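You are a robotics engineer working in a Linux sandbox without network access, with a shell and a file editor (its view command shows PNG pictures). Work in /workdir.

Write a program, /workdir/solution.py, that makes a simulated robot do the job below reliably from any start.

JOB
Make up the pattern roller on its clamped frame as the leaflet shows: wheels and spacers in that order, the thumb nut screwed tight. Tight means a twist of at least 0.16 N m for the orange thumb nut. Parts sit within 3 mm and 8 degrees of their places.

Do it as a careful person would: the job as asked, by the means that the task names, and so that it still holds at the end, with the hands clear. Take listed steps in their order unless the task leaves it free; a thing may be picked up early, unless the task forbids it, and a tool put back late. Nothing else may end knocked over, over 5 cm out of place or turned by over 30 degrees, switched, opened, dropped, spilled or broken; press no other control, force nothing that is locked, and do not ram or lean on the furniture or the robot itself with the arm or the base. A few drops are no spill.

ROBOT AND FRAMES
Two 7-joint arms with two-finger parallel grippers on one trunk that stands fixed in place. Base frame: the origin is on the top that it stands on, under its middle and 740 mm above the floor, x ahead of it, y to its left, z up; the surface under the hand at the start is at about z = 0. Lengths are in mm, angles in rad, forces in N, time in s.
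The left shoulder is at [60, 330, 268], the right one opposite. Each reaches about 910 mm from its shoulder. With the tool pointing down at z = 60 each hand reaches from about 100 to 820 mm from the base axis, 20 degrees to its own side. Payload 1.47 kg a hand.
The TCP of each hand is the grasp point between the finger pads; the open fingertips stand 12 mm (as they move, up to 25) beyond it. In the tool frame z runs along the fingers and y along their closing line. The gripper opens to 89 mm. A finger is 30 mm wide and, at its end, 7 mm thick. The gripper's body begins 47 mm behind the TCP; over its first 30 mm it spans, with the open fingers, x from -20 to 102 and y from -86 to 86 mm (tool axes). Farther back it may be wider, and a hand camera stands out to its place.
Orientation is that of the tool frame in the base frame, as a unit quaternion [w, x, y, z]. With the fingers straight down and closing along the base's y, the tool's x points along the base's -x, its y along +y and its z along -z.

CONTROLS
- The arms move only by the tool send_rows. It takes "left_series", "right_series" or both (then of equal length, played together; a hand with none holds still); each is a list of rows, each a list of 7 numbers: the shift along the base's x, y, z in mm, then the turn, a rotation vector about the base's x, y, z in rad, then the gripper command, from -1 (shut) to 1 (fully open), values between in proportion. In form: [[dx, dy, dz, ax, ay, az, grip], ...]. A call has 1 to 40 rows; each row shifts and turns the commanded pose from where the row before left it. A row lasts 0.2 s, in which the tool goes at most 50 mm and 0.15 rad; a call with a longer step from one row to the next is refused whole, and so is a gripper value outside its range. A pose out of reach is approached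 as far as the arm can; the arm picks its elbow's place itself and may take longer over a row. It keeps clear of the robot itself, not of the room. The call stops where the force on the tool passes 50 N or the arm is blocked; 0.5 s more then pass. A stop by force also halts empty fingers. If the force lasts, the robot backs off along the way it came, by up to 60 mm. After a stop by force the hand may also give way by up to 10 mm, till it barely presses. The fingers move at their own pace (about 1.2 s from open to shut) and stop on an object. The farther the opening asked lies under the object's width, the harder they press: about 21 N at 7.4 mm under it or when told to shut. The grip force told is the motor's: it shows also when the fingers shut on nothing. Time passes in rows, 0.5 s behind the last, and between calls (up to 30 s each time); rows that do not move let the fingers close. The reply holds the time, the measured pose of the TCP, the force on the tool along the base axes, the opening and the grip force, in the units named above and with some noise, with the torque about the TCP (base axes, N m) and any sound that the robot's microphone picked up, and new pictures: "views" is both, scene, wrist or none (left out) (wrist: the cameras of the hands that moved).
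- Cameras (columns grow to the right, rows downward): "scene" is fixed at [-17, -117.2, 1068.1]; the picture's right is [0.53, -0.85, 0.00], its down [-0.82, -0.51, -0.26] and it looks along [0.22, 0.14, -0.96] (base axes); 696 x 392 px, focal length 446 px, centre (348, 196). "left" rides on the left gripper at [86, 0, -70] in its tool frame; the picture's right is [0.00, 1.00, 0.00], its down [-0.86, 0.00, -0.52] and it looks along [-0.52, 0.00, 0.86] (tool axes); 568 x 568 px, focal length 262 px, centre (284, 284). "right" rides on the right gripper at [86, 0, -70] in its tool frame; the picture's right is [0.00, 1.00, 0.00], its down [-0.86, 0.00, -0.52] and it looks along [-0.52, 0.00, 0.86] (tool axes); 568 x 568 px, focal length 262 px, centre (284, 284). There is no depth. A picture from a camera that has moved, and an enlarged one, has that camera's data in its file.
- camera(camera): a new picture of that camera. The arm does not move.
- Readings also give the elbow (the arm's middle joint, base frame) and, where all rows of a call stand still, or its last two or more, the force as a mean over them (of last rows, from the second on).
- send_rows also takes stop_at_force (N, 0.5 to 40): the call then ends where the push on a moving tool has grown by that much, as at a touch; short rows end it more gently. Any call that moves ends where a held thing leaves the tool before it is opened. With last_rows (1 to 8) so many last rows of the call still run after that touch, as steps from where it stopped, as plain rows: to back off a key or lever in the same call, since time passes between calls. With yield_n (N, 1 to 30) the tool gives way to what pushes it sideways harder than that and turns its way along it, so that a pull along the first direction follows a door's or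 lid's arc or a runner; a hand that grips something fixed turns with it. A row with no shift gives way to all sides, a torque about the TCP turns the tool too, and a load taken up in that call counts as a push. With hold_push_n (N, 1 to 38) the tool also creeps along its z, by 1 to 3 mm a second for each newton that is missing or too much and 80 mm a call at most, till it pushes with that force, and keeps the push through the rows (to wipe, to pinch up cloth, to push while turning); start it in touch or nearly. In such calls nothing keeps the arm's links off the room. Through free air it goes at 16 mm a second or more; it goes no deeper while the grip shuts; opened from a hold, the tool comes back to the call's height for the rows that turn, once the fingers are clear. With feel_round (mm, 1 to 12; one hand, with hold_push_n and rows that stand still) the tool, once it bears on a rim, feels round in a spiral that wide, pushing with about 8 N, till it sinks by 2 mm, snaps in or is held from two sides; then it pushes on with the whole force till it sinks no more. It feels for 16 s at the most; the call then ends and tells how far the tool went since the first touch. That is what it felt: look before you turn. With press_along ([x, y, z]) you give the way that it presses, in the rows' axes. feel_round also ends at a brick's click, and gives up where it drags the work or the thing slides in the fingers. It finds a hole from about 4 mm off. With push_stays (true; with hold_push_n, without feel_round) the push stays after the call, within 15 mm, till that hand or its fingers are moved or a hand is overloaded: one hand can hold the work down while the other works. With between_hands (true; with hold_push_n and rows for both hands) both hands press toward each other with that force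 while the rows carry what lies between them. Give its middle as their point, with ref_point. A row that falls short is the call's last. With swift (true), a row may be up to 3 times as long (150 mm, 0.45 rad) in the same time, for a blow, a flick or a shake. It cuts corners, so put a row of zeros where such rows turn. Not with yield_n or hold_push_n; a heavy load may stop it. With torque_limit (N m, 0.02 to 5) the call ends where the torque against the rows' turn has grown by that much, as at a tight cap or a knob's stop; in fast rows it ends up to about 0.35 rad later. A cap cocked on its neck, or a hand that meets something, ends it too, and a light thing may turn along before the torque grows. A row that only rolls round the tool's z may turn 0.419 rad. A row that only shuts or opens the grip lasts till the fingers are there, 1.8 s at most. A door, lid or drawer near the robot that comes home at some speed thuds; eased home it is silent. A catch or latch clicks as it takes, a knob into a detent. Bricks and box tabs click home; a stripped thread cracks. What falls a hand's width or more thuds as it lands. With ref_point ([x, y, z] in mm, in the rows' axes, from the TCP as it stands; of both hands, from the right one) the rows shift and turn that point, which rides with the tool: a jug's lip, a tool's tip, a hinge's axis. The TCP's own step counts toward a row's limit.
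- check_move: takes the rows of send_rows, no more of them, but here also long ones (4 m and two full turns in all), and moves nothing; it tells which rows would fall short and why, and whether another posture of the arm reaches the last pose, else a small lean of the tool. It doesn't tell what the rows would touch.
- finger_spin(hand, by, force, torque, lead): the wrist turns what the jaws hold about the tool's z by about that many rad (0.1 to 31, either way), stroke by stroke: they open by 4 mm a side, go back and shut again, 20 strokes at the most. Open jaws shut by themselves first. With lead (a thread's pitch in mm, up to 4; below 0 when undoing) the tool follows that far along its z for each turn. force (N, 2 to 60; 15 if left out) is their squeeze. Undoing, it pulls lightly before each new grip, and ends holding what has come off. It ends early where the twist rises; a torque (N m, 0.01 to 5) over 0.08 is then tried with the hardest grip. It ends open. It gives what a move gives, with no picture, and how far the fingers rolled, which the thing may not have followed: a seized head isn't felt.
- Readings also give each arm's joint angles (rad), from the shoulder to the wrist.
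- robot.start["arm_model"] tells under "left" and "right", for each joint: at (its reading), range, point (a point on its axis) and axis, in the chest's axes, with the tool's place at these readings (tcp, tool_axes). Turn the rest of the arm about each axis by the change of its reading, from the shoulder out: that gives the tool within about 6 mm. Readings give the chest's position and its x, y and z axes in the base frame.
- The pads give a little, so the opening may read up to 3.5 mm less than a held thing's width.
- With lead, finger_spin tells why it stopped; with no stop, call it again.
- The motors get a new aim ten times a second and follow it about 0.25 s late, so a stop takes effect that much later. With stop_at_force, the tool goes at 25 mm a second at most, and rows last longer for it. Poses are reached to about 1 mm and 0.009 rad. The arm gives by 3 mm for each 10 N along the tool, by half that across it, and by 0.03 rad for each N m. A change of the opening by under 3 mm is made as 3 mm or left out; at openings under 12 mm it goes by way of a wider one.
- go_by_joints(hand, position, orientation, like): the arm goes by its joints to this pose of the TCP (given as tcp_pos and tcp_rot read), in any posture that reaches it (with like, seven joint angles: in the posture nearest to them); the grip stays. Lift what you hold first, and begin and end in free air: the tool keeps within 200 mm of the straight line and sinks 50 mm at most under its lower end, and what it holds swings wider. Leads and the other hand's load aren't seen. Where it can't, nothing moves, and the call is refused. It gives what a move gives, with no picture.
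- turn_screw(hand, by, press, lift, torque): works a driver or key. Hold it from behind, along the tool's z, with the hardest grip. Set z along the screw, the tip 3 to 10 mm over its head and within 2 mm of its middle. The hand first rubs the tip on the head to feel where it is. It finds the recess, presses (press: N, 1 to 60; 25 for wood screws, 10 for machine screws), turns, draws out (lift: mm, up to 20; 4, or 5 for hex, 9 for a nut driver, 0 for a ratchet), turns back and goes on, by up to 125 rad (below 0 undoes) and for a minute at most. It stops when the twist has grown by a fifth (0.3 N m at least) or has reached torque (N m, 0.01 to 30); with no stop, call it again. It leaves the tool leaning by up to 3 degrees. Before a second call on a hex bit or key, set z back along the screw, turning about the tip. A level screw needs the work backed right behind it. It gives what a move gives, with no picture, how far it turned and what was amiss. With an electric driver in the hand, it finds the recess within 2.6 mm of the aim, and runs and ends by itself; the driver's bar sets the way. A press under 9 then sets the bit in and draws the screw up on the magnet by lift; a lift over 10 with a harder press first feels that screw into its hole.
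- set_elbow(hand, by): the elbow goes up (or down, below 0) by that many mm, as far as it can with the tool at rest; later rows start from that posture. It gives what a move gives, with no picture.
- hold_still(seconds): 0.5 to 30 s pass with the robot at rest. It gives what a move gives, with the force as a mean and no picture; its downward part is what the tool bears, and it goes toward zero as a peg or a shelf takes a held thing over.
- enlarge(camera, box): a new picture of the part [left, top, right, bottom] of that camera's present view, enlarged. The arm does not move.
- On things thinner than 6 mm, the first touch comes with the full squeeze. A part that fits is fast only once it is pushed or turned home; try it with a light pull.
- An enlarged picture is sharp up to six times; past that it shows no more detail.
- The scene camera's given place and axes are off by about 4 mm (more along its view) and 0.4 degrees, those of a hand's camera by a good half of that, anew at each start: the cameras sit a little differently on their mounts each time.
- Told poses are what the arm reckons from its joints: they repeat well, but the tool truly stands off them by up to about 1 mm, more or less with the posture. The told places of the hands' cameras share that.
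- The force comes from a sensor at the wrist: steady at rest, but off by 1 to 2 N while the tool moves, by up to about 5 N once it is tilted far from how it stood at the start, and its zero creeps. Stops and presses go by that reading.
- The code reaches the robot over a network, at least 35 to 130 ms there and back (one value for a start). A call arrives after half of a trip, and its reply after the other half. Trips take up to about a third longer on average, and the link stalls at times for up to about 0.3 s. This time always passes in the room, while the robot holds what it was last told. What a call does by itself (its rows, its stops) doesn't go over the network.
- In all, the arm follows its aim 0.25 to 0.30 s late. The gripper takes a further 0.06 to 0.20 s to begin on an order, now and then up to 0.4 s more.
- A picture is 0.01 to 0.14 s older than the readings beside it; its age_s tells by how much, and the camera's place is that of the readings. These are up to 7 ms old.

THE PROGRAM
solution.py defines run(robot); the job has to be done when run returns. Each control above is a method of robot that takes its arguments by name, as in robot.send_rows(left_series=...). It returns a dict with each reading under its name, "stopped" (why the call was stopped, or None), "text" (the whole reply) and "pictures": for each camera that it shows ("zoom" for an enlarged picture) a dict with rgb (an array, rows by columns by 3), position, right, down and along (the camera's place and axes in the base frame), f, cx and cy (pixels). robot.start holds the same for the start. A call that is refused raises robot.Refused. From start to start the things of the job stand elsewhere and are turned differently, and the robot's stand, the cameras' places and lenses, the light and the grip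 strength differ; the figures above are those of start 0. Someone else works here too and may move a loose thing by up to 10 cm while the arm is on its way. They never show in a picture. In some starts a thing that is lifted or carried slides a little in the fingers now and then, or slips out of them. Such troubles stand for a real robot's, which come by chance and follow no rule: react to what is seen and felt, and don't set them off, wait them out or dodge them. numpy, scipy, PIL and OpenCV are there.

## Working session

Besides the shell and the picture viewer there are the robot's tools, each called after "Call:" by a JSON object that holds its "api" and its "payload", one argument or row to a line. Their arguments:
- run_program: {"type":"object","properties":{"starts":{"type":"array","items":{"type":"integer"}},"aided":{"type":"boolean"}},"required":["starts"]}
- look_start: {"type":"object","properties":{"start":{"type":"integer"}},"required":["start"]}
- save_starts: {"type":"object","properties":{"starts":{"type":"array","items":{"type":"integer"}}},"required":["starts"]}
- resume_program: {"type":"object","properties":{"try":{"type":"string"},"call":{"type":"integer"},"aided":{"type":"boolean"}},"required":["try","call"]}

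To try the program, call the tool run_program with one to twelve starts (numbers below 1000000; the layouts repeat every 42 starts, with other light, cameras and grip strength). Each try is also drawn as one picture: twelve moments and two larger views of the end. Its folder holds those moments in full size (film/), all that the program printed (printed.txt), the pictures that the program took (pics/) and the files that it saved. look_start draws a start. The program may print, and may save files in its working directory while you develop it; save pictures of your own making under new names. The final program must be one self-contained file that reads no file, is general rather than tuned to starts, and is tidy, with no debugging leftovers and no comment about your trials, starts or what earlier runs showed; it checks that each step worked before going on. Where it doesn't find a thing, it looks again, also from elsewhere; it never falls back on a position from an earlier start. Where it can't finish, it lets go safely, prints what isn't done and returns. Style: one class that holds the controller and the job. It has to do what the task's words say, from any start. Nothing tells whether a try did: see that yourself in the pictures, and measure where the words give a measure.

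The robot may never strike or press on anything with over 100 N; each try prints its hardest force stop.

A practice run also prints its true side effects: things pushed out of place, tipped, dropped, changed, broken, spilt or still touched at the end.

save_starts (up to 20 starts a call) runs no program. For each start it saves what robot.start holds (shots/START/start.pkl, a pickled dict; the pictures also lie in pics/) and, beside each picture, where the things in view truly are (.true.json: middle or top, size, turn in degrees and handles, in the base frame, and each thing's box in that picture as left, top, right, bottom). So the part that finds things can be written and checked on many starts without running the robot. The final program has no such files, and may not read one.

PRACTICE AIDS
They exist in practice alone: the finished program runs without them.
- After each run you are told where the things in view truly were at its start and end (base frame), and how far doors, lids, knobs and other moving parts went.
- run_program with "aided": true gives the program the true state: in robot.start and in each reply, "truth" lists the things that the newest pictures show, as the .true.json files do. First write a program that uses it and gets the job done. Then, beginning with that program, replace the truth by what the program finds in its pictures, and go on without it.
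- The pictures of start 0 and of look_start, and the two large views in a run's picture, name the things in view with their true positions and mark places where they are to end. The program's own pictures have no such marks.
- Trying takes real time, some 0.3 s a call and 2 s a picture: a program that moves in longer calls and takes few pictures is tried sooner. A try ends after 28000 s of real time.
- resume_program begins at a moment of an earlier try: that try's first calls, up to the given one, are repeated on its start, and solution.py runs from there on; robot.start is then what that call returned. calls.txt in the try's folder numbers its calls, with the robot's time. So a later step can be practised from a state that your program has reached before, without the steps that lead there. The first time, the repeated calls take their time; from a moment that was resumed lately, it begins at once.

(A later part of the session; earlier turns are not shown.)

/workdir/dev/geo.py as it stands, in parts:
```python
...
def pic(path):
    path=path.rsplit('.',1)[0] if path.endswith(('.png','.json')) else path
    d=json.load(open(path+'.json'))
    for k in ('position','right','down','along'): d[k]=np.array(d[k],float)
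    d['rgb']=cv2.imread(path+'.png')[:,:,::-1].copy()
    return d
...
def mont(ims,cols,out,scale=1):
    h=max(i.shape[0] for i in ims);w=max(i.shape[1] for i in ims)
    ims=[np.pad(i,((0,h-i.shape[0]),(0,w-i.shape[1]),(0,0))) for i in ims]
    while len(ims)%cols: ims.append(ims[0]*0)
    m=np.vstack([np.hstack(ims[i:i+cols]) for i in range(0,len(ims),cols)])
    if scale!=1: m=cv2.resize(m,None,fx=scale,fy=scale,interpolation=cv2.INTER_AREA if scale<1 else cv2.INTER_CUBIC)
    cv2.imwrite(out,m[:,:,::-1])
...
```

```bash
cd /workdir; cat src/30_wide.py src/40_close.py
```

```text
    # ------------------------------------------------------------------ pictures

    def view_of(self, picture, camera):
        """A picture with its camera's pose, corrected by what is known of the mount."""
        axes = np.array([picture["right"], picture["down"], picture["along"]], float).T
        view = Record(camera=camera, rgb=picture["rgb"], f=picture["f"], masks=None,
                      centre=np.array([picture["cx"], picture["cy"]]) - 0.5,
                      half=np.array(picture["rgb"].shape[1::-1]) / 2,
                      told=(np.array(picture["position"], float), axes), robot=self.robot_spheres())
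        view.position, view.axes = self.corrected(view, self.mount[camera])
        return view

    def lens_of(self, hand):
        """A hand's camera as it is told to sit on the tool."""
        view, axes = self.view_of(self.robot.start["pictures"][hand], hand), self.axes(hand)
        view.told = ((view.told[0] - self.position(hand)) @ axes, axes.T @ view.told[1])
        return view

    def view_from(self, hand, posture):
        """The view, without a picture, that a hand's camera has in a posture."""
        lens = self.lens[hand]
        origins, axes = self.links(hand, posture)
        middles, radii, _ = self.body(hand, posture, self.opening(hand))
        place, turn = self.corrected(lens, self.mount[hand])
        return Record(camera=hand, f=lens.f, centre=lens.centre, half=lens.half, robot=(middles[0], radii),
                      position=origins[0, 7] + axes[0, 7] @ place, axes=axes[0, 7] @ turn)

    def look(self, camera):
        return self.view_of(self.call("camera", camera=camera)["pictures"][camera], camera)

    @staticmethod
    def corrected(view, mount):
        """Place and axes of a camera that is shifted and turned by mount in its own axes."""
        position, axes = view.told
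        return position + axes @ mount[:3], axes @ Rotation.from_rotvec(mount[3:]).as_matrix()

    @staticmethod
    def project(view, points):
        """Pixel coordinates of points; those behind the camera land far outside the picture."""
        local = (np.asarray(points, float) - view.position) @ view.axes
        pixels = view.centre + view.f * local[..., :2] / np.maximum(local[..., 2:], 1.0)
        return np.where(local[..., 2:] > 1.0, pixels, -1e4)

    @staticmethod
    def at_height(view, pixels, height):
        """Where the rays through pixels meet a level plane."""
        flat = (np.asarray(pixels, float) - view.centre) / view.f
        rays = np.concatenate([flat, np.ones_like(flat[..., :1])], -1) @ view.axes.T
        return view.position + rays * (height - view.position[2]) / np.minimum(rays[..., 2:], -1e-3)

    def sample(self, view, image, points):
        """Values of an image where points appear in it, NaN outside."""
        pixels = self.project(view, points).astype(np.float32)
        grid = pixels.reshape(-1, pixels.shape[-2], 2)
        values = cv2.remap(image, grid, None, cv2.INTER_LINEAR, borderValue=(np.nan,) * 4)
        return values.reshape(pixels.shape[:-1] + image.shape[2:])

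    @staticmethod
    def shades(view):
        """Per pixel: log of red over green, log of green over blue, brightest channel."""
        smooth = cv2.GaussianBlur(view.rgb.astype(np.float32), (0, 0), 0.8) + 2.0
        red, green, blue = np.log(smooth).transpose(2, 0, 1)
        return red - green, green - blue, smooth.max(2)

    def learn_table_colour(self, camera):
        """Take the commonest beige on the table's plane as this camera's colour reference."""
        grid = np.stack(np.meshgrid(np.arange(0, 700, 6.0), np.arange(-450, 450, 6.0), [0.0]), -1)
        found = np.concatenate([
            self.sample(view, cv2.blur(np.dstack(self.shades(view)), (5, 5)), grid[:, :, 0]).reshape(-1, 3)
            for view in self.views if view.camera == camera])
        found = found[found[:, 2] > 60]
        counts, reds, yellows = np.histogram2d(found[:, 0], found[:, 1], (40, 50), ((-0.16, 0.24), (-0.08, 0.42)))
        counts = cv2.GaussianBlur(counts, (0, 0), 1.5)
        peaks = np.argwhere((counts == cv2.dilate(counts, np.ones((7, 7)))) & (counts > 0.25 * counts.max()))
        red, yellow = peaks[np.argmax(peaks[:, 1])]
        self.table_colour[camera] = (reds[red] + 0.005, yellows[yellow] + 0.005)

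    def masks(self, view):
        """Which pixels have the colour of what, judged against the table top."""
        if view.masks is None:
            red, yellow, light = self.shades(view)
            red, yellow = red - self.table_colour[view.camera][0], yellow - self.table_colour[view.camera][1]
            beige = (np.abs(red) < 0.06) & (np.abs(yellow) < 0.07) & (light > 55)
            usual = np.median(light[beige]) if beige.sum() > 200 else 130.0
            weight = (beige & (light > 0.6 * usual)).astype(np.float32)
            around = (cv2.blur(weight * light, (101, 101)) + 0.02 * usual) / (cv2.blur(weight, (101, 101)) + 0.02)
            level = light / around
            golden = red + 0.15 * yellow > 0.23
            view.level = level
            view.masks = {
                "table": beige & (level > 0.6),
                "paper": (np.abs(red) < 0.1) & (yellow < -0.06) & (yellow > -0.3) & (level > 1.0),
                "wood": (red > 0.15) & (red < 0.42) & (yellow > 0.0) & (yellow < 0.4) & (level > 0.3),
                "olive": (red > -0.2) & (yellow > 0.4) & ~golden,
                "red": (red > 0.7) & (yellow < 0.25),
                "nut": (red > 0.4) & (yellow > 0.4),
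                "yellow": (red < 0.35) & (yellow > 0.7) & golden,
                "green": (red < -0.35) & (yellow > 0.15),
                "blue": (red < -0.22) & (yellow < -0.35),
                "spacer": (np.abs(red) < 0.2) & (yellow > -0.45) & (yellow < 0.2)
                          & ((level < 0.42) | ((level < 0.72) & (yellow < -0.06))),
            }
            view.masks["wheel"] = np.any([view.masks[wheel] for wheel in WHEELS], 0)
        return view.masks

    def evidence(self, views, colour, points, blur):
        """The share of the views that show a colour at each of the points."""
        total, count = 0.0, 0.0
        for view in views:
            mask = cv2.GaussianBlur(self.masks(view)[colour].astype(np.float32), (0, 0), blur)
            values = self.sample(view, mask, points)
            total, count = total + np.nan_to_num(values), count + np.isfinite(values)
        return total / np.maximum(count, 1)

    # ------------------------------------------------------------------ the fixed things

    @staticmethod
    def placed(pose, points):
        """Points given in the axes of a thing that stands at pose (x, y, yaw)."""
        return np.asarray(points, float) @ Rotation.from_rotvec(pose[2] * UP).as_matrix().T + [*pose[:2], 0]

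    @staticmethod
    def on_sheet(places):
        """Places on the leaflet's sheet as points in the leaflet's axes."""
        across, up = np.asarray(places, float).T
        return np.stack([across, up * np.sin(SHEET_LEAN), up * np.cos(SHEET_LEAN)], -1)

    def find_pattern(self, pattern):
        """Pose and score of a thing, given as rows of (colour, weight, points at one height)."""
        step, reach = 6.0, 50
        xs, ys = np.arange(-300, 1200, step), np.arange(-900, 900, step)
        maps = [weight / len(points) * self.evidence(self.views, colour, np.stack(np.broadcast_arrays(
            xs[:, None], ys, points[0][2]), -1), 1.5) for colour, weight, points in pattern]
        best = (-np.inf, None)
        for yaw in np.arange(0, 2 * np.pi, 0.05):
            score = 0.0
            for layer, (_, _, points) in zip(maps, pattern):
                for i, j in np.rint(self.placed((0, 0, yaw), points)[:, :2] / step).astype(int) + reach:
                    score = score + layer[i:len(xs) - 2 * reach + i, j:len(ys) - 2 * reach + j]
            i, j = np.unravel_index(np.argmax(score), score.shape)
            best = max(best, (score[i, j], (xs[i + reach], ys[j + reach], yaw)))
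        layers = [(view, 0.3 if view.camera == "scene" else 1.0, {
            colour: cv2.GaussianBlur(self.masks(view)[colour].astype(np.float32), (0, 0), 2.0)
            for colour, _, _ in pattern}) for view in self.views]

        def misfit(pose):
            return -sum(trust * weight * np.nan_to_num(self.sample(view, images[colour], self.placed(pose, points))).mean()
                        for view, trust, images in layers for colour, weight, points in pattern)

        simplex = np.array(best[1]) + np.vstack([np.zeros(3), np.diag([6, 6, 0.04])])
        fit = minimize(misfit, best[1], method="Nelder-Mead",
                       options={"initial_simplex": simplex, "xatol": 0.2, "fatol": 1e-3, "maxfev": 120})
        return fit.x, best[0] / sum(weight for _, weight, _ in pattern if weight > 0)

    def find_frame(self):
        """The clamp by its wooden board and post and the roller's olive handle."""
        along = np.arange(-30, 171, 20)
        return self.find_pattern((
            ("wood", 1.0, [(x, y, 12) for x in along for y in (-29, 29)] + [(-39, y, 12) for y in (-15, 0, 15)] * 2),
            ("wood", -0.7, [(x, y, 3) for x in along[:7] for y in (-45, 45)] + [(-54, y, 3) for y in (-20, 0, 20)] * 2),
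            ("olive", 1.0, [(x, 0, 93) for x in (82, 92, 102, 112, 122, 180)]),
            ("olive", -0.3, [(x, 0, 93) for x in (45, 55, 65)]),
            ("wood", 0.5, [(x, y, 116) for x in (142, 154) for y in (-12, 0, 12)])))

    def find_leaflet(self):
        """The leaflet by its white sheet and the layout of the pictures on it."""
        rows = (("wheel", 1.0, (-65, -45, 133, 153), 233), ("wheel", 1.0, (-63, -43, 137, 157), 147),
                ("wheel", 0.5, (-62, 64, 88), 52), ("olive", 1.0, (-10, 10, 135, 160, 185), 48),
                ("olive", 0.3, (-150, -125), 222), ("paper", 0.5, (-195, -110, 10, 110, 195), 20),
                ("paper", 0.3, (-195, -110, -10, 90, 195), 135), ("paper", 0.2, (60, 120, 190), 285),
                ("paper", -0.3, (-180, -90, 0, 90, 180), -12))
        return self.find_pattern([(colour, weight, self.on_sheet([(u, up) for u in across]))
                                  for colour, weight, across, up in rows])

    def read_order(self):
        """The wheels in the order of the leaflet's steps, or None while that is not clear."""
        patch = np.array([(u, v) for u in range(-16, 17, 4) for v in range(-9, 10, 3)])
        points = np.array([self.placed(self.leaflet, self.on_sheet(patch + place)) for place in WHEEL_PICTURES])
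        seen = np.array([self.evidence(self.views, wheel, points, 0.5).mean(1) for wheel in WHEELS])
        order = seen.argmax(0)
        clear = len(set(order)) == len(WHEELS) and np.all(seen.max(0) > 0.08 + 0.7 * seen.sum(0))
        return [WHEELS[i] for i in order] if clear else None

    def find_table(self):
        """The table top: its yaw, with y towards the wall behind the leaflet, and its extent."""
        step = 6.0
        grid = np.stack(np.broadcast_arrays(np.arange(-500, 1400, step)[:, None], np.arange(-1100, 1100, step), 0.0), -1)
        top = (self.evidence(self.views, "table", grid, 2.0) > 0.3).astype(np.uint8)
        top = cv2.morphologyEx(top, cv2.MORPH_OPEN, np.ones((9, 9)))
        _, labels, stats, _ = cv2.connectedComponentsWithStats(cv2.dilate(top, np.ones((7, 7))))
        points = grid[(labels == 1 + np.argmax(stats[1:, 4])) & (top > 0)]
        ahead = self.frame[2] + np.pi * (np.cos(self.frame[2] - self.leaflet[2]) < 0)
        behind_leaflet = self.placed((0, 0, -ahead), self.placed(self.leaflet, (0, 200, 0)))[1]
        edges = np.arange(behind_leaflet, behind_leaflet + 500, 2.0)
        best = (0.0, ahead, behind_leaflet + 50)
        for yaw in ahead + np.arange(-0.12, 0.121, 0.01):
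            depths = np.sort(self.placed((0, 0, -yaw), points)[:, 1])
            before, at, beyond = (np.searchsorted(depths, edges + shift) for shift in (-18, 0, 18))
            fall = (at - before) - (beyond - at)
            best = max(best, (fall.max(), yaw, edges[np.argmax(fall)]))
        _, yaw, wall = best
        feet = self.placed((0, 0, -yaw), [self.arm[hand].shoulder for hand in HANDS])[:, :2]
        low, high = np.percentile(self.placed((0, 0, -yaw), points)[:, :2], (0.5, 99.5), axis=0)
        return Record(yaw=yaw, low=np.minimum(low, feet.min(0) - 100),
                      high=np.maximum((high[0], wall), feet.max(0) + (100, 140)))

    @staticmethod
    def ring(count):
        """Evenly spread unit vectors in the level plane."""
        angles = np.arange(count) * 2 * np.pi / count
        return np.stack([np.cos(angles), np.sin(angles), 0 * angles], -1)
    # ------------------------------------------------------------------ close looks

    def close_up(self, hand, point, radius):
        """An enlarged picture of what a hand's camera sees round a point."""
        view = self.view_from(hand, self.posture(hand))
        half = np.clip(1.15 * radius * view.f / ((point - view.position) @ view.axes[:, 2]), 45, 200)
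        middle = np.clip(self.project(view, point), half, 2 * view.half - half)
        box = np.rint(np.hstack([middle - half, middle + half])).astype(int).tolist()
        return self.view_of(self.call("enlarge", camera=hand, box=box)["pictures"]["zoom"], hand)

    def edge_strength(self, view, gradients, lines):
        """How well sets of lines in space (set, line, point) lie on the edges of a picture."""
        pixels = self.project(view, lines)
        along = np.diff(pixels, axis=2).reshape(len(lines), -1, 2)
        along /= np.linalg.norm(along, axis=-1, keepdims=True) + 1e-9
        middles = (pixels[:, :, 1:] + pixels[:, :, :-1]).reshape(len(lines), -1, 2).astype(np.float32) / 2
        by_x, by_y = (cv2.remap(gradient, middles, None, cv2.INTER_LINEAR) for gradient in gradients)
        across = np.linalg.norm(by_x * along[..., 1:] - by_y * along[..., :1], axis=-1)
        lengthwise = np.linalg.norm(by_x * along[..., :1] + by_y * along[..., 1:], axis=-1)
        return (np.maximum(across - lengthwise, 0) / (across + 0.08)).mean(1)

    def fit_outline(self, view, outline, guess, spread, point):
        """The values with which outline(values) lies best on a picture's edges, and its score.

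        Random trials close in on the best values while the picture is blurred less and less.
        """
        scale = view.f / np.linalg.norm(point - view.position)
        image = np.log(view.rgb.astype(np.float32) + 12)
        trials = guess + self.random.uniform(-1, 1, (4000, len(guess))) * spread
        for blur in (0.5, 0.4, 0.3, 0.25, 0.2, 0.2, 0.2):
            sigma = max(blur * scale, 1.0)
            smooth = cv2.GaussianBlur(image, (0, 0), sigma)
            gradients = [cv2.Sobel(smooth, -1, *order, scale=sigma / 3) for order in ((1, 0), (0, 1))]
            scores = self.edge_strength(view, gradients, outline(trials))
            best = trials[np.argsort(-scores)[:20]]
            picks = self.random.integers(0, len(best), (3, 600))
            trials = np.vstack([best, best[picks[0] // 2] + 0.6 * (best[picks[1]] - best[picks[2]])
                                + self.random.normal(0, blur ** 2 / 4, (600, len(guess))) * spread / 4])
        return best[0], scores.max()

    @staticmethod
    def arc(radius, height, start=-np.pi, end=np.pi, count=17):
        """Points of a level arc round the z axis; the angle 0 lies along x."""
        angles = np.linspace(start, end, count)
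        return np.stack([radius * np.cos(angles), radius * np.sin(angles), height + 0 * angles], -1)

    def facing(self, view, point):
        """Axes at a point with z up and x level towards the camera."""
        towards = view.position - point
        return self.turned(2, np.arctan2(towards[1], towards[0]))

    def find_tip(self, view, guess, spread):
        """Where a close-up shows the axle's tip, taken to be as high as guess, and the score."""
        sides = [np.linspace((0, y, -2.5), (0, y, -24), 17) for y in (-AXLE_RADIUS, AXLE_RADIUS)]
        lines = np.array([self.arc(3.05, 0, -np.pi, 0), self.arc(3.05, 0, 0, np.pi),
                          self.arc(AXLE_RADIUS, -THREAD_LENGTH, -1.2, 1.2), *sides]) @ self.facing(view, guess).T

        def outline(places):
            return lines + np.insert(places, 2, guess[2], 1)[:, None, None]

        place, score = self.fit_outline(view, outline, guess[:2], np.full(2, spread), guess)
        return np.append(place, guess[2]), score
```

```bash
cd /workdir; cat src/60_job.py; echo ------; cat dev/aid1.py; echo ------; cat dev/trace.py; echo -----; cat dev/mk.py; echo ----; cat dev/off.py; echo ----; cat dev/geo.py; echo ---; cat dev/t2.py
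```

```text
    # ------------------------------------------------------------------ the axle

    def learn_axle(self, hand):
        """Find the axle's tip, and how the camera sits on the hand, by rolling the hand over it."""
        station = self.stations[hand]
        self.set_opening(hand, 70)
        self.bring(hand, station.postures[0])
        tip, spread, sightings = np.array([*self.frame[:2], AXLE_TOP]), 12.0, []
        for posture in self.roll_postures(hand):
            self.travel(hand, posture)
            view = self.close_up(hand, tip, 12 + spread)
            found, score = self.find_tip(view, tip, spread)
            if score > 0.3:
                sightings.append((view, self.project(view, found)))
                tip, spread = found, 8.0
        if len(sightings) < 3:
            raise RuntimeError("the axle's tip is not to be seen")

        def misfits(values):
            errors = [values[2:5] / 3, values[5:] / 0.005]
            for view, pixel in sightings:
                view.position, view.axes = self.corrected(view, values[2:])
                errors.append((self.at_height(view, pixel, AXLE_TOP)[:2] - values[:2]) / 0.2)
            return np.hstack(errors)

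        fit = least_squares(misfits, np.hstack([tip[:2], np.zeros(6)]), loss="soft_l1", x_scale=[1] * 5 + [0.01] * 3)
        self.mount[hand] = fit.x[2:]
        station.tip = np.append(fit.x[:2], AXLE_TOP)
        self.frame[:2] = fit.x[:2]
        return fit

    def roll_postures(self, hand):
        """Postures over the axle at two heights, rolled as widely as there is room for."""
        high, low = self.stations[hand].postures[:2]
        rolls = np.outer(np.arange(-6, 7) * 0.25, np.eye(7)[6])
        free = np.ones(len(rolls), bool)
        for posture in (high, low):
            free &= self.clearance(hand, posture + rolls, self.opening(hand), self.fixtures()) > 10
            free &= np.abs(posture[6] + rolls[:, 6]) < self.arm[hand].limits[6, 1] - 0.1
        free[6] = True
        one, other = (side[np.argmin(np.append(usable, False)) - 1] for side, usable in (
            (rolls[6::-1], free[6::-1]), (rolls[6:], free[6:])))
        middle = (one + other) / 2
        return [high + middle, high + one, low + one, low + middle, low + other, high + other]

    # ------------------------------------------------------------------ handling parts

    def fetch(self, kind):
        """Take a part of this kind so that it can go on the axle; tell which hand has it."""
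        for _ in range(6):
            part, plan = self.next_part(kind)
            if plan.direct and self.stations[plan.hand].tip is None:
                self.learn_axle(plan.hand)
            if self.pick(part, plan):
                if plan.direct:
                    return plan.hand
                self.set_down(plan.hand)
        raise RuntimeError(f"the {kind} part could not be taken")

    def pick(self, part, plan):
        """Take a part as planned; False if it lies otherwise than was thought."""
        hand = plan.hand
        self.set_opening(hand, plan.opening)
        self.bring(hand, plan.postures[0])
        part = self.recheck(hand, part)
        if part is None:
            return False
        shift = part.middle - SIZE[part.kind][1] / 2 * UP - plan.place
        if np.linalg.norm(shift) > 10:
            return False
        for point in plan.path[[2, 3, 4]]:
            if not self.glide(hand, point + shift, plan.axes, 5.0):
                self.failures.append(plan)
                self.glide(hand, plan.path[0], plan.axes, 20.0)
                return False
        self.set_opening(hand, 0)
        if abs(self.opening(hand) - 2 * SIZE[part.kind][0] + 1.5) > 4:
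            self.failures.append(plan)
            self.set_opening(hand, plan.opening)
            self.glide(hand, plan.path[0], plan.axes, 20.0)
            return False
        self.parts = [other for other in self.parts if other is not part]
        foot = plan.foot + (plan.path[-1] + shift - self.position(hand)) @ plan.axes
        self.load[hand] = Record(kind=part.kind, foot=foot * (1, 0, 1) + plan.foot * (0, 1, 0), level=plan.axes)
        self.glide(hand, plan.path[0], plan.axes, 20.0)
        return True

    def set_down(self, hand):
        """Put the held part on a free place of the table."""
        plan, kind = self.plan_relay(hand), self.load[hand].kind
        self.bring(hand, plan.postures[0])
        self.glide(hand, plan.path[-1] + 12 * UP, plan.axes, 4.0)
        self.glide(hand, plan.path[-1] - UP, plan.axes, 3.0)
        self.load[hand] = None
        self.set_opening(hand, plan.opening)
        self.parts.append(Record(kind=kind, middle=plan.place + SIZE[kind][1] / 2 * UP))
        self.glide(hand, plan.path[0], plan.axes, 20.0)

    def over_axle(self, hand, height):
        """The tool pose that holds the load upright on the axle's line with its foot at a height."""
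        station, load = self.stations[hand], self.load[hand]
        tilt = np.arcsin(load.level[2, 0])
        axes = station.axes @ self.turned(1, tilt)
        return station.tip * (1, 1, 0) + height * UP - axes @ load.foot, axes

    def thread(self, hand):
        """Slip the held wheel or spacer over the axle and let it down on the stack."""
        station, load = self.stations[hand], self.load[hand]
        self.bring(hand, station.postures[0])
        self.inspect_load(hand)
        for height in (22, 11, 4):
            self.glide(hand, *self.over_axle(hand, AXLE_TOP + height))
        if not self.glide(hand, *self.over_axle(hand, AXLE_TOP - 10), 9.0):
            self.rows(hand, np.zeros((5, 6)), hold_push_n=8, feel_round=5)
        foot = self.position(hand) + self.axes(hand) @ load.foot
        station.tip[:2] += 0.7 * (foot - station.tip)[:2]
        lowest = max(self.stack_top() - 2, AXLE_TOP - PALM + 4 - load.foot[2])
        self.glide(hand, *self.over_axle(hand, lowest), 5.0)
        self.load[hand] = None
        self.set_opening(hand, 2 * SIZE[load.kind][0] + 20)
        self.stack.append(load.kind)
        self.glide(hand, self.position(hand) * (1, 1, 0) + (AXLE_TOP + 65) * UP, guard=20.0)
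------
def kind_of(n): return {'black':'spacer','orange':'nut'}.get(n.split()[0],n.split()[0])
def next_part(self,kind):
    plans=[(p,self.plan_grasp(p)) for p in self.parts if p.kind==kind]
    return min(plans,key=lambda x:x[1].total)
def recheck(self,hand,part):
    v=self.look(hand);self.close_up(hand,part.middle,SIZE[part.kind][0]+12)
    T=[t for t in self.truth if kind_of(t['name'])==part.kind]
    t=min(T,key=lambda t:np.linalg.norm(t['centre']-part.middle));log('truth',t)
    part.middle=np.array(t['centre']);return part
def inspect_load(self,hand):
    l=self.load[hand];self.close_up(hand,self.position(hand)+self.axes(hand)@(l.foot-(0,0,10)),SIZE[l.kind][0]+10)
    log('load',l.foot,[t for t in self.truth if kind_of(t['name'])==l.kind])
RollerJob.next_part=next_part;RollerJob.recheck=recheck;RollerJob.inspect_load=inspect_load
def begin(robot):
    j=RollerJob(robot)
    j.views=[j.view_of(p,c) for c,p in robot.start['pictures'].items()]
    for c in robot.start['pictures']: j.learn_table_colour(c)
    j.frame,fs=j.find_frame();j.leaflet,ls=j.find_leaflet();j.table=j.find_table()
    j.parts=[Record(kind=kind_of(t['name']),middle=np.array(t['centre'])) for t in robot.start['truth'] if t['name']!='leaflet']
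    j.rest={h:j.choose_rest(h) for h in HANDS};j.stations=j.plan_stations()
    g=np.stack(np.meshgrid(np.arange(-200,1000,20.),np.arange(-900,900,20.),[0.]),-1).reshape(-1,3)
    j.spots=g[j.table_margin(g)>0];j.unseen=np.zeros(len(j.spots))
    return j
def run(robot):
    j=begin(robot)
    for kind in ('green','spacer','red','spacer','blue','spacer','yellow'):
        h=j.fetch(kind);j.thread(h);j.close_up(h,np.array([*j.frame[:2],j.stack_top()]),40)
    h=j.fetch('nut');j.bring(h,j.stations[h].postures[0]);j.inspect_load(h)
    for height in (22,11,4): j.glide(h,*j.over_axle(h,AXLE_TOP+height))
    log('NUT',h,j.stations[h].tip,j.load[h])
    j.glide(h,*j.over_axle(h,AXLE_TOP-10),4.0)
    j.close_up(h,j.stations[h].tip,40)
------
import time, pickle
np.set_printoptions(precision=2,suppress=True,linewidth=200)
LOG=open('log.txt','w')
def log(*a):
    print(*a,file=LOG,flush=True)
_call=RollerJob.call
def call(self,control,**k):
    self.ncall=getattr(self,'ncall',0)+1
    try: r=_call(self,control,**k)
    except self.robot.Refused as e:
        log(self.ncall,control,'REFUSED',e);raise
    h=k.get('hand') or ('left' if 'left_series' in k else 'right' if 'right_series' in k else None)
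    extra={a:b for a,b in r.items() if a not in('text','pictures','truth','chest position','chest axes','t') and not a.startswith(('left_','right_')) and 'joints allow' not in a and b is not None}
    opts={a:b for a,b in k.items() if not a.endswith('series') and a not in('hand','position','orientation','like')}
    if h and 'left_tcp_pos' in r:
        aim=np.sum(k[h+'_series'],0)[:3] if h+'_series' in k else ''
        dq=round(np.abs(np.array(k['like'])-r[h+'_joint angles']).max(),2) if 'like' in k else ''
        log(self.ncall,r['t'],control,h[0],opts,aim,dq,'->',self.position(h),'F',r[h+'_force'],'Tz',r[h+'_ft_torque'][2],'w',r[h+'_gripper_width'],r[h+'_grip_force'],str(extra)[:400] if extra else '')
    else: log(self.ncall,control,opts)
    if 'truth' in r: self.truth=r['truth']
    return r
RollerJob.call=call
def wrap(name,show=lambda r:r):
    f=getattr(RollerJob,name)
    def g(self,*a,**k):
        t=time.process_time()
        try: r=f(self,*a,**k)
        except Exception as e:
            log('##',name,'RAISED',repr(e));raise
        log('##',name,[x for x in a if isinstance(x,str)],show(r),f'{time.process_time()-t:.1f}s')
        return r
    setattr(RollerJob,name,g)
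def showplan(p): return None if p is None else f"{p.hand} cost {p.cost:.1f} at {p.place} tilt {np.arcsin(p.axes[2,0]):.2f} lean {np.arcsin(p.axes[2,1]):.2f} head {np.arctan2(p.axes[1,0],p.axes[0,0]):.2f} open {p.opening} q {p.postures[0]}"
wrap('plan_grasp',showplan);wrap('plan_relay',showplan);wrap('route',lambda r:r and len(r));wrap('find_tip');wrap('pick')
wrap('learn_axle',lambda f:f and (f.x[:5],f.x[5:]*1000,f.fun[6:]*0.2))
def checkpoint(name):
    f=getattr(RollerJob,name)
    def g(self,*a,**k):
        d={x:y for x,y in self.__dict__.items() if x not in('robot','state')}
        d['views']=[Record(**{**v.__dict__,'masks':None,'level':None}) for v in d['views']]
        pickle.dump(d,open(f'state_{getattr(self,"ncall",0)}.pkl','wb'));log('== checkpoint',getattr(self,'ncall',0),name,a)
        return f(self,*a,**k)
    setattr(RollerJob,name,g)
checkpoint('fetch')
def restore(robot,path):
    j=RollerJob.__new__(RollerJob);j.__dict__.update(pickle.load(open(path,'rb')));j.robot=robot;j.state=robot.start
    return j
-----
import glob,sys
def source(): return ''.join(open(f).read()+('\n' if i and not open(f).read().endswith('\n\n') and f!=sorted(glob.glob('/workdir/src/[0-9]*.py'))[-1] else '') for i,f in enumerate(sorted(glob.glob('/workdir/src/[0-9]*.py'))))
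if __name__=='__main__':
    s=source()
    for extra in sys.argv[1:]: s+='\n\n'+open(f'/workdir/dev/{extra}.py').read()
    compile(s,'solution.py','exec')
    open('/workdir/solution.py','w').write(s)
    print(len(s.splitlines()),'lines')
----
from geo import *
import time,sys,mk
open('/workdir/dev/_cur.py','w').write(mk.source())
from _cur import *
def job(s,look=True):
    st=start(s);j=RollerJob(Record(start=st,Refused=ValueError))
    if look:
        j.views=[j.view_of(p,c) for c,p in st['pictures'].items()]
        for c in st['pictures']: j.learn_table_colour(c)
        j.frame,fs=j.find_frame();j.leaflet,ls=j.find_leaflet();j.table=j.find_table()
    return j
ALL=sorted(int(x) for x in os.listdir('/workdir/shots'))
----
import json,numpy as np,cv2,pickle,glob,os
def pic(path):
    path=path.rsplit('.',1)[0] if path.endswith(('.png','.json')) else path
    d=json.load(open(path+'.json'))
    for k in ('position','right','down','along'): d[k]=np.array(d[k],float)
    d['rgb']=cv2.imread(path+'.png')[:,:,::-1].copy()
    return d
def ray(p,u,v):
    d=p['along']+p['right']*(u-p['cx'])/p['f']+p['down']*(v-p['cy'])/p['f']
    return d/np.linalg.norm(d)
def tri(obs):
    A=np.zeros((3,3));b=np.zeros(3)
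    for p,u,v in obs:
        d=ray(p,u,v);M=np.eye(3)-np.outer(d,d);A+=M;b+=M@p['position']
    x=np.linalg.solve(A,b)
    return x,[round(float(np.linalg.norm(np.cross(x-p['position'],ray(p,u,v)))),2) for p,u,v in obs]
def onz(p,u,v,z):
    d=ray(p,u,v);return p['position']+d*(z-p['position'][2])/d[2]
def proj(p,X):
    X=np.asarray(X,float)-p['position']
    z=X@p['along']
    return np.stack([p['cx']+p['f']*(X@p['right'])/z,p['cy']+p['f']*(X@p['down'])/z],-1)
def start(s): return pickle.load(open(f'/workdir/shots/{s}/start.pkl','rb'))
def truth(s):
    T={}
    for c in ('scene','right','left'):
        for t in json.load(open(f'/workdir/shots/{s}/pics/000_{c}.true.json'))['things']:
            T[(t['name'],tuple(t['centre']))]=t
    return list(T.values())
def mont(ims,cols,out,scale=1):
    h=max(i.shape[0] for i in ims);w=max(i.shape[1] for i in ims)
    ims=[np.pad(i,((0,h-i.shape[0]),(0,w-i.shape[1]),(0,0))) for i in ims]
    while len(ims)%cols: ims.append(ims[0]*0)
    m=np.vstack([np.hstack(ims[i:i+cols]) for i in range(0,len(ims),cols)])
    if scale!=1: m=cv2.resize(m,None,fx=scale,fy=scale,interpolation=cv2.INTER_AREA if scale<1 else cv2.INTER_CUBIC)
    cv2.imwrite(out,m[:,:,::-1])
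np.set_printoptions(precision=2,suppress=True,linewidth=160)
---
from off import *
def kind(n): return {'black':'spacer','orange':'nut'}.get(n.split()[0],n.split()[0])
def setup(s):
    j=job(s)
    j.parts=[Record(kind=kind(t['name']),middle=np.array(t['centre'])) for t in truth(s) if t['name']!='leaflet']
    j.rest={h:j.choose_rest(h) for h in HANDS}
    j.stations={h:p for h in HANDS if (p:=j.plan_station(h)) is not None}
    return j
if __name__=='__main__':
  for s in [int(a) for a in sys.argv[1:]] or range(42):
    t0=time.time();j=setup(s)
    o=f"{s} st "+' '.join(f"{h[0]}{p.cost:.1f}" for h,p in j.stations.items())+' |'
    for part in j.parts:
        p=j.plan_grasp(part)
        if p is None: o+=f' {part.kind}NONE{part.middle}';continue
        c=j.clearance(p.hand,p.postures,p.opening,j.fixtures()+j.loose_solids(part),at_work=True,other=j.rest[HANDS[1-HANDS.index(p.hand)]]).min()
        if p.cost>1.2 or not p.direct: o+=f" {part.kind}:{p.hand[0]}{p.cost:.1f}c{c:.0f}"+('' if p.direct else f"(t{np.arcsin(p.axes[2,0]):.1f},l{np.arcsin(p.axes[2,1]):.2f})")
    print(o,round(time.time()-t0),flush=True)
```

View /workdir/start0/pics/000_scene.png

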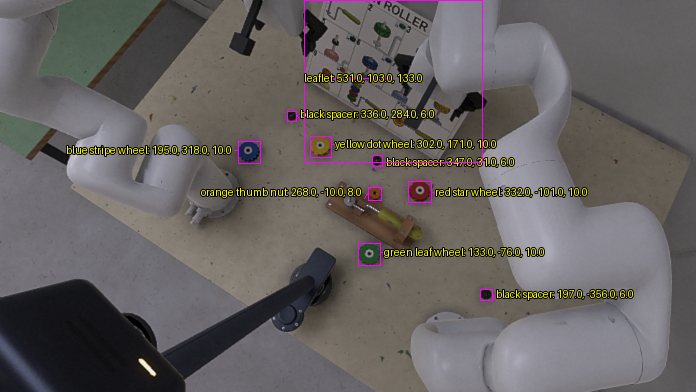

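```bash
cd /workdir; cat dev/t4.py; echo ----; cat dev/t5.py; echo ---; ls runs; ls runs/014_start1 | head -30; cat runs/014_start1/log.txt | cut -c1-260 | head -90
```

```text
from off import *
import _cur
j=job(1,False)
def drawl(im,v,lines,col=(0,255,0)):
    for l in lines:
        cv2.polylines(im,[np.rint(j.project(v,l)*16).astype(np.int32)],False,col,1,cv2.LINE_AA,4)
if __name__=='__main__':
  P='/workdir/runs/006_start1/pics/'
  for L in (11,12,13,14,15):
    _cur.THREAD_LENGTH=L
    o=[]
    for n in ['004_zoom','008_zoom','011_zoom','061_zoom']:
        v=j.view_of(pic(P+n),'left');t=time.time()
        tip,sc=j.find_tip(v,np.array([318,219,162.]),10)
        o.append(f'{tip[:2]} {sc:.2f}')
    print(L,o,time.time()-t)
----
from t4 import *
S=pickle.load(open('/workdir/runs/014_start1/state_200.pkl','rb'));j.mount=S['mount']
P='/workdir/runs/014_start1/pics/'
T=[('025','right','green',(335,91)),('073','left','spacer',(656,312)),('104','right','red',(289,349)),('134','left','spacer',(475,442)),('157','left','blue',(476,341)),('186','left','spacer',(190,259)),('216','left','yellow',(535,518)),('248','right','nut',(124,55))]
if __name__=='__main__':
  ims=[]
  for n,h,k,xy in T:
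    v=j.view_of(pic(P+n+'_zoom'),h);H=SIZE[k][1];c=np.array([*xy,H])
    r0={'spacer':11.8,'nut':6.2}.get(k,10)
    out=lambda p: (j.arc(1,0,count=41)[None]*p[:,2,None,None]+np.insert(p[:,:2],2,H,1)[:,None])[:,None]
    p,sc=j.fit_outline(v,out,np.array([*xy,r0]),np.array([3,3,.6]),c)
    im=np.log(v.rgb.astype(np.float32)+12);sm=cv2.GaussianBlur(im,(0,0),1.0);G=[cv2.Sobel(sm,-1,*o,scale=1/3) for o in((1,0),(0,1))]
    R=np.arange(3,SIZE[k][0]+1,0.05);s=j.edge_strength(v,G,out(np.array([[p[0],p[1],r] for r in R])))
    pk=[f'{R[i]:.2f}:{s[i]:.2f}' for i in range(2,len(R)-2) if s[i]==s[i-2:i+3].max() and s[i]>0.2]
    print(k,p,round(sc,2),pk)
    # top view
    g=np.stack(np.meshgrid(np.linspace(-1,1,450),np.linspace(-1,1,450),[0.]),-1)[:,:,0]*(SIZE[k][0]+3)+[p[0],p[1],H]
    ims.append(np.clip(255*(np.nan_to_num(j.sample(v,v.rgb.astype(np.float32),g))/255)**.6,0,255).astype(np.uint8))
  mont(ims,4,'/workdir/view/a.png')
---
002_start1
005_start1
006_start1
007_start37
008_start37
009_start1
010_start1
011_start1
012_start1
013_start1
014_start1
015_start1
016_start1
calls.txt
film
film.png
log.txt
pics
printed.txt
solution.py
state_0.pkl
state_102.pkl
state_127.pkl
state_148.pkl
state_178.pkl
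state_200.pkl
state_37.pkl
state_77.pkl
== checkpoint 0 fetch ('green',)
## plan_grasp [] right cost 0.3 at [335.  91.   0.] tilt 0.00 lean 0.00 head -2.75 open 78.0 q [ 0.99  0.3   0.    2.09 -0.    0.76 -2.54] 0.1s
1 2.2 send_rows r {} [0. 0. 0.]  -> [385.1  73.2 357.9] F [0.1, 0.0, -0.1] Tz 0.0 w 69.9 0.0 
## route ['left'] 1 0.0s
2 4.4 go_by_joints l {}  0.05 -> [381.3 432.9 527.5] F [-0.1, 0.1, 0.1] Tz 0.0 w 88.7 0.1 
3 6.6 go_by_joints l {}  0.0 -> [306.7 433.7 630. ] F [0.4, 0.1, 0.2] Tz 0.0 w 88.7 0.0 
## route ['right'] 1 0.0s
4 7.8 go_by_joints r {}  0.05 -> [314.9 221.5 226.3] F [0.3, -0.1, -0.7] Tz 0.0 w 69.9 0.0 
## route ['right'] 1 0.0s
5 9.1 go_by_joints r {}  0.0 -> [315.2 222.6 226.6] F [0.2, 0.0, -0.1] Tz 0.0 w 69.9 0.0 
6 enlarge {'camera': 'right', 'box': [239, 244, 329, 334]}
## find_tip [] (array([316.1 , 221.84, 162.  ]), np.float64(0.6915727724100623)) 0.1s
## route ['right'] 1 0.0s
7 11.3 go_by_joints r {}  0.06 -> [315.2 222.4 226.5] F [0.2, 0.2, -0.2] Tz 0.0 w 69.9 0.1 
8 enlarge {'camera': 'right', 'box': [238, 245, 328, 335]}
## find_tip [] (array([315.65, 222.66, 162.  ]), np.float64(0.7254064272807345)) 0.1s
## route ['right'] 1 0.0s
9 12.4 go_by_joints r {}  0.07 -> [315.4 222.5 181.7] F [0.2, 0.5, 0.0] Tz 0.0 w 69.9 0.1 
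10 enlarge {'camera': 'right', 'box': [233, 292, 332, 391]}
## find_tip [] (array([315.5 , 222.46, 162.  ]), np.float64(0.7186911489303655)) 0.1s
## route ['right'] 1 0.0s
11 14.5 go_by_joints r {}  0.05 -> [315.1 222.3 181.6] F [0.1, 0.1, -0.1] Tz 0.0 w 69.9 0.0 
12 enlarge {'camera': 'right', 'box': [235, 293, 334, 392]}
## find_tip [] (array([316.04, 222.51, 162.  ]), np.float64(0.674153030703782)) 0.1s
## route ['right'] 1 0.0s
13 16.6 go_by_joints r {}  0.03 -> [315.1 222.2 181.4] F [0.1, 0.2, -0.1] Tz 0.0 w 69.9 0.1 
14 enlarge {'camera': 'right', 'box': [238, 291, 337, 390]}
## find_tip [] (array([315.94, 221.31, 162.  ]), np.float64(0.6511436696822193)) 0.1s
## route ['right'] 1 0.0s
15 17.7 go_by_joints r {}  0.04 -> [315.6 222.6 227.4] F [0.2, -0.2, 0.0] Tz -0.01 w 69.9 0.1 
16 enlarge {'camera': 'right', 'box': [239, 244, 329, 334]}
## find_tip [] (array([315.96, 221.46, 162.  ]), np.float64(0.5910306274647307)) 0.1s
## learn_axle ['right'] (array([315.39, 221.87,  -0.52,  -0.49,  -0.63]), array([0.52, 1.13, 0.82]), array([-0.02, -0.22,  0.03,  0.09, -0.02, -0.1 , -0.  ,  0.37, -0.02, -0.14,  0.03,  0.11])) 0.9s
17 19.1 send_rows r {} [0. 0. 0.]  -> [315.6 222.4 226.4] F [0.2, 0.2, 0.0] Tz 0.0 w 78.1 0.1 
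## route ['right'] 2 0.0s
18 20.9 go_by_joints r {}  0.06 -> [346.1 101.8 145.6] F [0.2, 0.1, -0.1] Tz 0.0 w 78.1 0.0 
19 22.9 go_by_joints r {}  0.09 -> [334.7  91.3  90.2] F [0.4, 0.3, -0.2] Tz 0.01 w 78.1 0.0 
20 camera {'camera': 'right'}
21 enlarge {'camera': 'right', 'box': [217, 211, 349, 343]}
truth {'name': 'green leaf wheel', 'centre': [335.0, 91.0, 10.0], 'size': [52.0, 52.0, 20.0], 'yaw': 156.0, 'tilt': 0, 'foot_top_z': [0.0, 20.0]}
22 25.2 send_rows r {'stop_at_force': 5.0} [  0.3   -0.3  -39.29]  -> [334.8  91.2  50.7] F [0.2, -0.1, -0.1] Tz 0.0 w 78.1 0.0 
23 26.5 send_rows r {'stop_at_force': 5.0} [  0.2   -0.2  -16.04]  -> [334.7  90.8  34.3] F [0.2, 0.0, 0.1] Tz 0.0 w 78.1 0.2 
24 27.5 send_rows r {'stop_at_force': 5.0} [ 0.3   0.2  -9.39]  -> [335.6  90.2  25. ] F [0.2, 0.2, -0.3] Tz 0.0 w 78.1 0.1 
25 29.7 send_rows r {} [0. 0. 0.]  -> [335.6  90.4  25.3] F [0.4, 0.1, 0.1] Tz 0.0 w 51.7 27.2 
26 32.9 send_rows r {'stop_at_force': 20.0} [-0.6   0.6  64.61]  -> [335.3  90.9  90.3] F [0.3, 0.0, -0.5] Tz -0.01 w 51.7 27.7 
## pick [] True 0.1s
## route ['right'] 2 0.1s
27 34.3 go_by_joints r {}  0.08 -> [284.  118.1 244.4] F [0.5, 0.3, -0.6] Tz 0.0 w 51.7 27.4 
28 35.7 go_by_joints r {}  0.05 -> [315.5 222.3 227. ] F [0.4, 0.1, -0.1] Tz 0.0 w 51.7 26.7 
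29 enlarge {'camera': 'right', 'box': [193, 257, 377, 441]}
load [ 0.32  0.   25.3 ] [{'name': 'green leaf wheel', 'centre': [314.0, 222.0, 212.0], 'size': [52.0, 52.0, 20.0], 'yaw': 149.0, 'tilt': 0, 'foot_top_z': [202.0, 222.0]}]
30 37.2 send_rows r {'stop_at_force': 8.0} [  0.21  -0.34 -17.7 ]  -> [315.6 222.1 208.7] F [0.4, 0.1, -0.2] Tz 0.0 w 51.7 27.2 
31 38.4 send_rows r {'stop_at_force': 8.0} [  0.11  -0.14 -10.4 ]  -> [315.5 222.2 198.5] F [0.2, 0.3, -0.3] Tz 0.0 w 51.7 27.0 
32 39.3 send_rows r {'stop_at_force': 8.0} [ 0.21 -0.24 -7.2 ]  -> [315.8 221.7 191.3] F [0.5, 0.2, -0.5] Tz 0.0 w 51.7 27.5 
33 40.5 send_rows r {'stop_at_force': 9.0} [ -0.09   0.26 -14.  ]  -> [315.8 221.9 177.3] F [0.3, 0.7, -0.6] Tz 0.0 w 51.7 26.8 
34 43.5 send_rows r {'stop_at_force': 5.0} [  0.07   0.1  -58.3 ]  -> [315.6 222.3 118.7] F [0.5, 0.2, -0.5] Tz 0.0 w 51.7 26.7 
35 44.7 send_rows r {} [0. 0. 0.]  -> [315.6 222.3 118.6] F [0.4, 0.0, -0.3] Tz 0.0 w 71.6 0.0 
36 49.7 send_rows r {'stop_at_force': 20.0} [  0.    0.  108.4]  -> [315.9 221.7 226.6] F [0.5, 0.0, -0.5] Tz -0.01 w 71.6 0.0 
37 enlarge {'camera': 'right', 'box': [238, 181, 332, 275]}
== checkpoint 37 fetch ('spacer',)
## plan_grasp [] left cost 0.3 at [475. 442.   0.] tilt 0.00 lean 0.00 head 0.26 open 50.0 q [ 0.27  0.09 -0.    2.37  0.    0.69  0.  ] 0.1s
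## plan_grasp [] left cost 0.3 at [656. 312.   0.] tilt 0.00 lean 0.00 head 0.00 open 50.0 q [-0.03  0.57 -0.    1.66  0.    0.91 -0.03] 0.1s
## plan_grasp [] left cost 2.6 at [190. 259.   0.] tilt 0.00 lean 0.00 head 1.70 open 50.0 q [-1.69 -0.64  0.82  2.89 -2.51 -0.83  0.  ] 0.7s
38 51.8 send_rows l {} [0. 0. 0.]  -> [307.  433.5 630.6] F [-0.2, -0.1, 0.1] Tz -0.01 w 69.9 0.0 
## route ['right'] 1 0.0s
39 54.0 go_by_joints r {}  0.05 -> [475.3 -67.1 469.3] F [0.5, 0.2, -0.3] Tz 0.0 w 71.6 0.0 
40 56.1 go_by_joints r {}  0.07 -> [ 328.  -330.6  629.8] F [0.1, 0.0, -0.3] Tz 0.0 w 71.6 0.1 
## route ['left'] 1 0.0s
41 57.4 go_by_joints l {}  0.0 -> [362.2 390.2 559.4] F [0.1, -0.3, 0.1] Tz -0.01 w 69.9 0.0 
42 58.8 go_by_joints l {}  0.01 -> [385.6 329.2 463.2] F [0.1, 0.1, 0.0] Tz -0.01 w 69.9 0.2 
43 60.1 go_by_joints l {}  0.03 -> [369.3 267.5 348.8] F [-0.1, 0.0, 0.2] Tz 0.0 w 69.9 0.1 
44 61.4 go_by_joints l {}  0.01 -> [315.2 222.1 226.7] F [0.0, 0.1, 0.1] Tz 0.0 w 69.9 0.0 
## route ['left'] 1 0.0s
45 62.7 go_by_joints l {}  0.03 -> [315.2 222.  226.5] F [-0.1, 0.0, 0.4] Tz 0.0 w 69.9 0.0 
46 enlarge {'camera': 'left', 'box': [239, 244, 330, 335]}
## find_tip [] (array([311.73, 222.82, 162.  ]), np.float64(0.6687627394022868)) 0.2s
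## route ['left'] 1 0.0s
47 64.9 go_by_joints l {}  0.02 -> [315.4 222.2 227.1] F [0.0, 0.1, 0.2] Tz 0.0 w 69.9 0.1 
48 enlarge {'camera': 'left', 'box': [237, 241, 327, 331]}
## find_tip [] (array([312.58, 220.03, 162.  ]), np.float64(0.5809920270834054)) 0.1s
## route ['left'] 1 0.0s
49 66.1 go_by_joints l {}  0.03 -> [314.6 222.6 181.9] F [-0.1, 0.0, 0.7] Tz 0.0 w 69.9 0.1 
50 enlarge {'camera': 'left', 'box': [228, 293, 327, 392]}
## find_tip [] (array([313.21, 219.56, 162.  ]), np.float64(0.7221061699027066)) 0.1s
## route ['left'] 1 0.0s
51 68.3 go_by_joints l {}  0.0 -> [315.3 222.4 181.8] F [-0.4, 0.2, 0.3] Tz -0.01 w 69.9 0.0 
52 enlarge {'camera': 'left', 'box': [233, 298, 331, 396]}
## find_tip [] (array([311.39, 222.19, 162.  ]), np.float64(0.6364617650927876)) 0.1s
## route ['left'] 1 0.0s
53 70.5 go_by_joints l {}  0.0 -> [315.3 222.3 181.7] F [0.0, 0.1, 0.1] Tz 0.0 w 69.9 0.0 
```

```bash
cd /workdir/dev; cat > m1.py <<'E'
from geo import *
import sys
P=sys.argv[1]
ims=[]
for n in sys.argv[4:]:
    f=glob.glob(f'/workdir/runs/{P}*/pics/{int(n):03d}_*.png')[0]
    im=cv2.imread(f)[:,:,::-1]
    S=int(sys.argv[3])
    im=cv2.resize(im,(S,int(S*im.shape[0]/im.shape[1])),interpolation=cv2.INTER_AREA).copy()
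    cv2.putText(im,n,(4,14),0,0.5,(255,255,0),1)
    ims.append(im)
mont(ims,int(sys.argv[2]),'/workdir/view/a.png')
E
python3 m1.py 014 4 400 35 83 114 144 167 200 225 259 45 94 124 153; cp ../view/a.png ../view/b.png;  python3 m1.py 014 4 400 24 72 103 133 156 185 215 247 25 73 186 248; python3 -c "
from geo import *
print(pic('/workdir/runs/014_start1/pics/035_zoom')['rgb'].shape)"
```

```text
(568, 568, 3)
```

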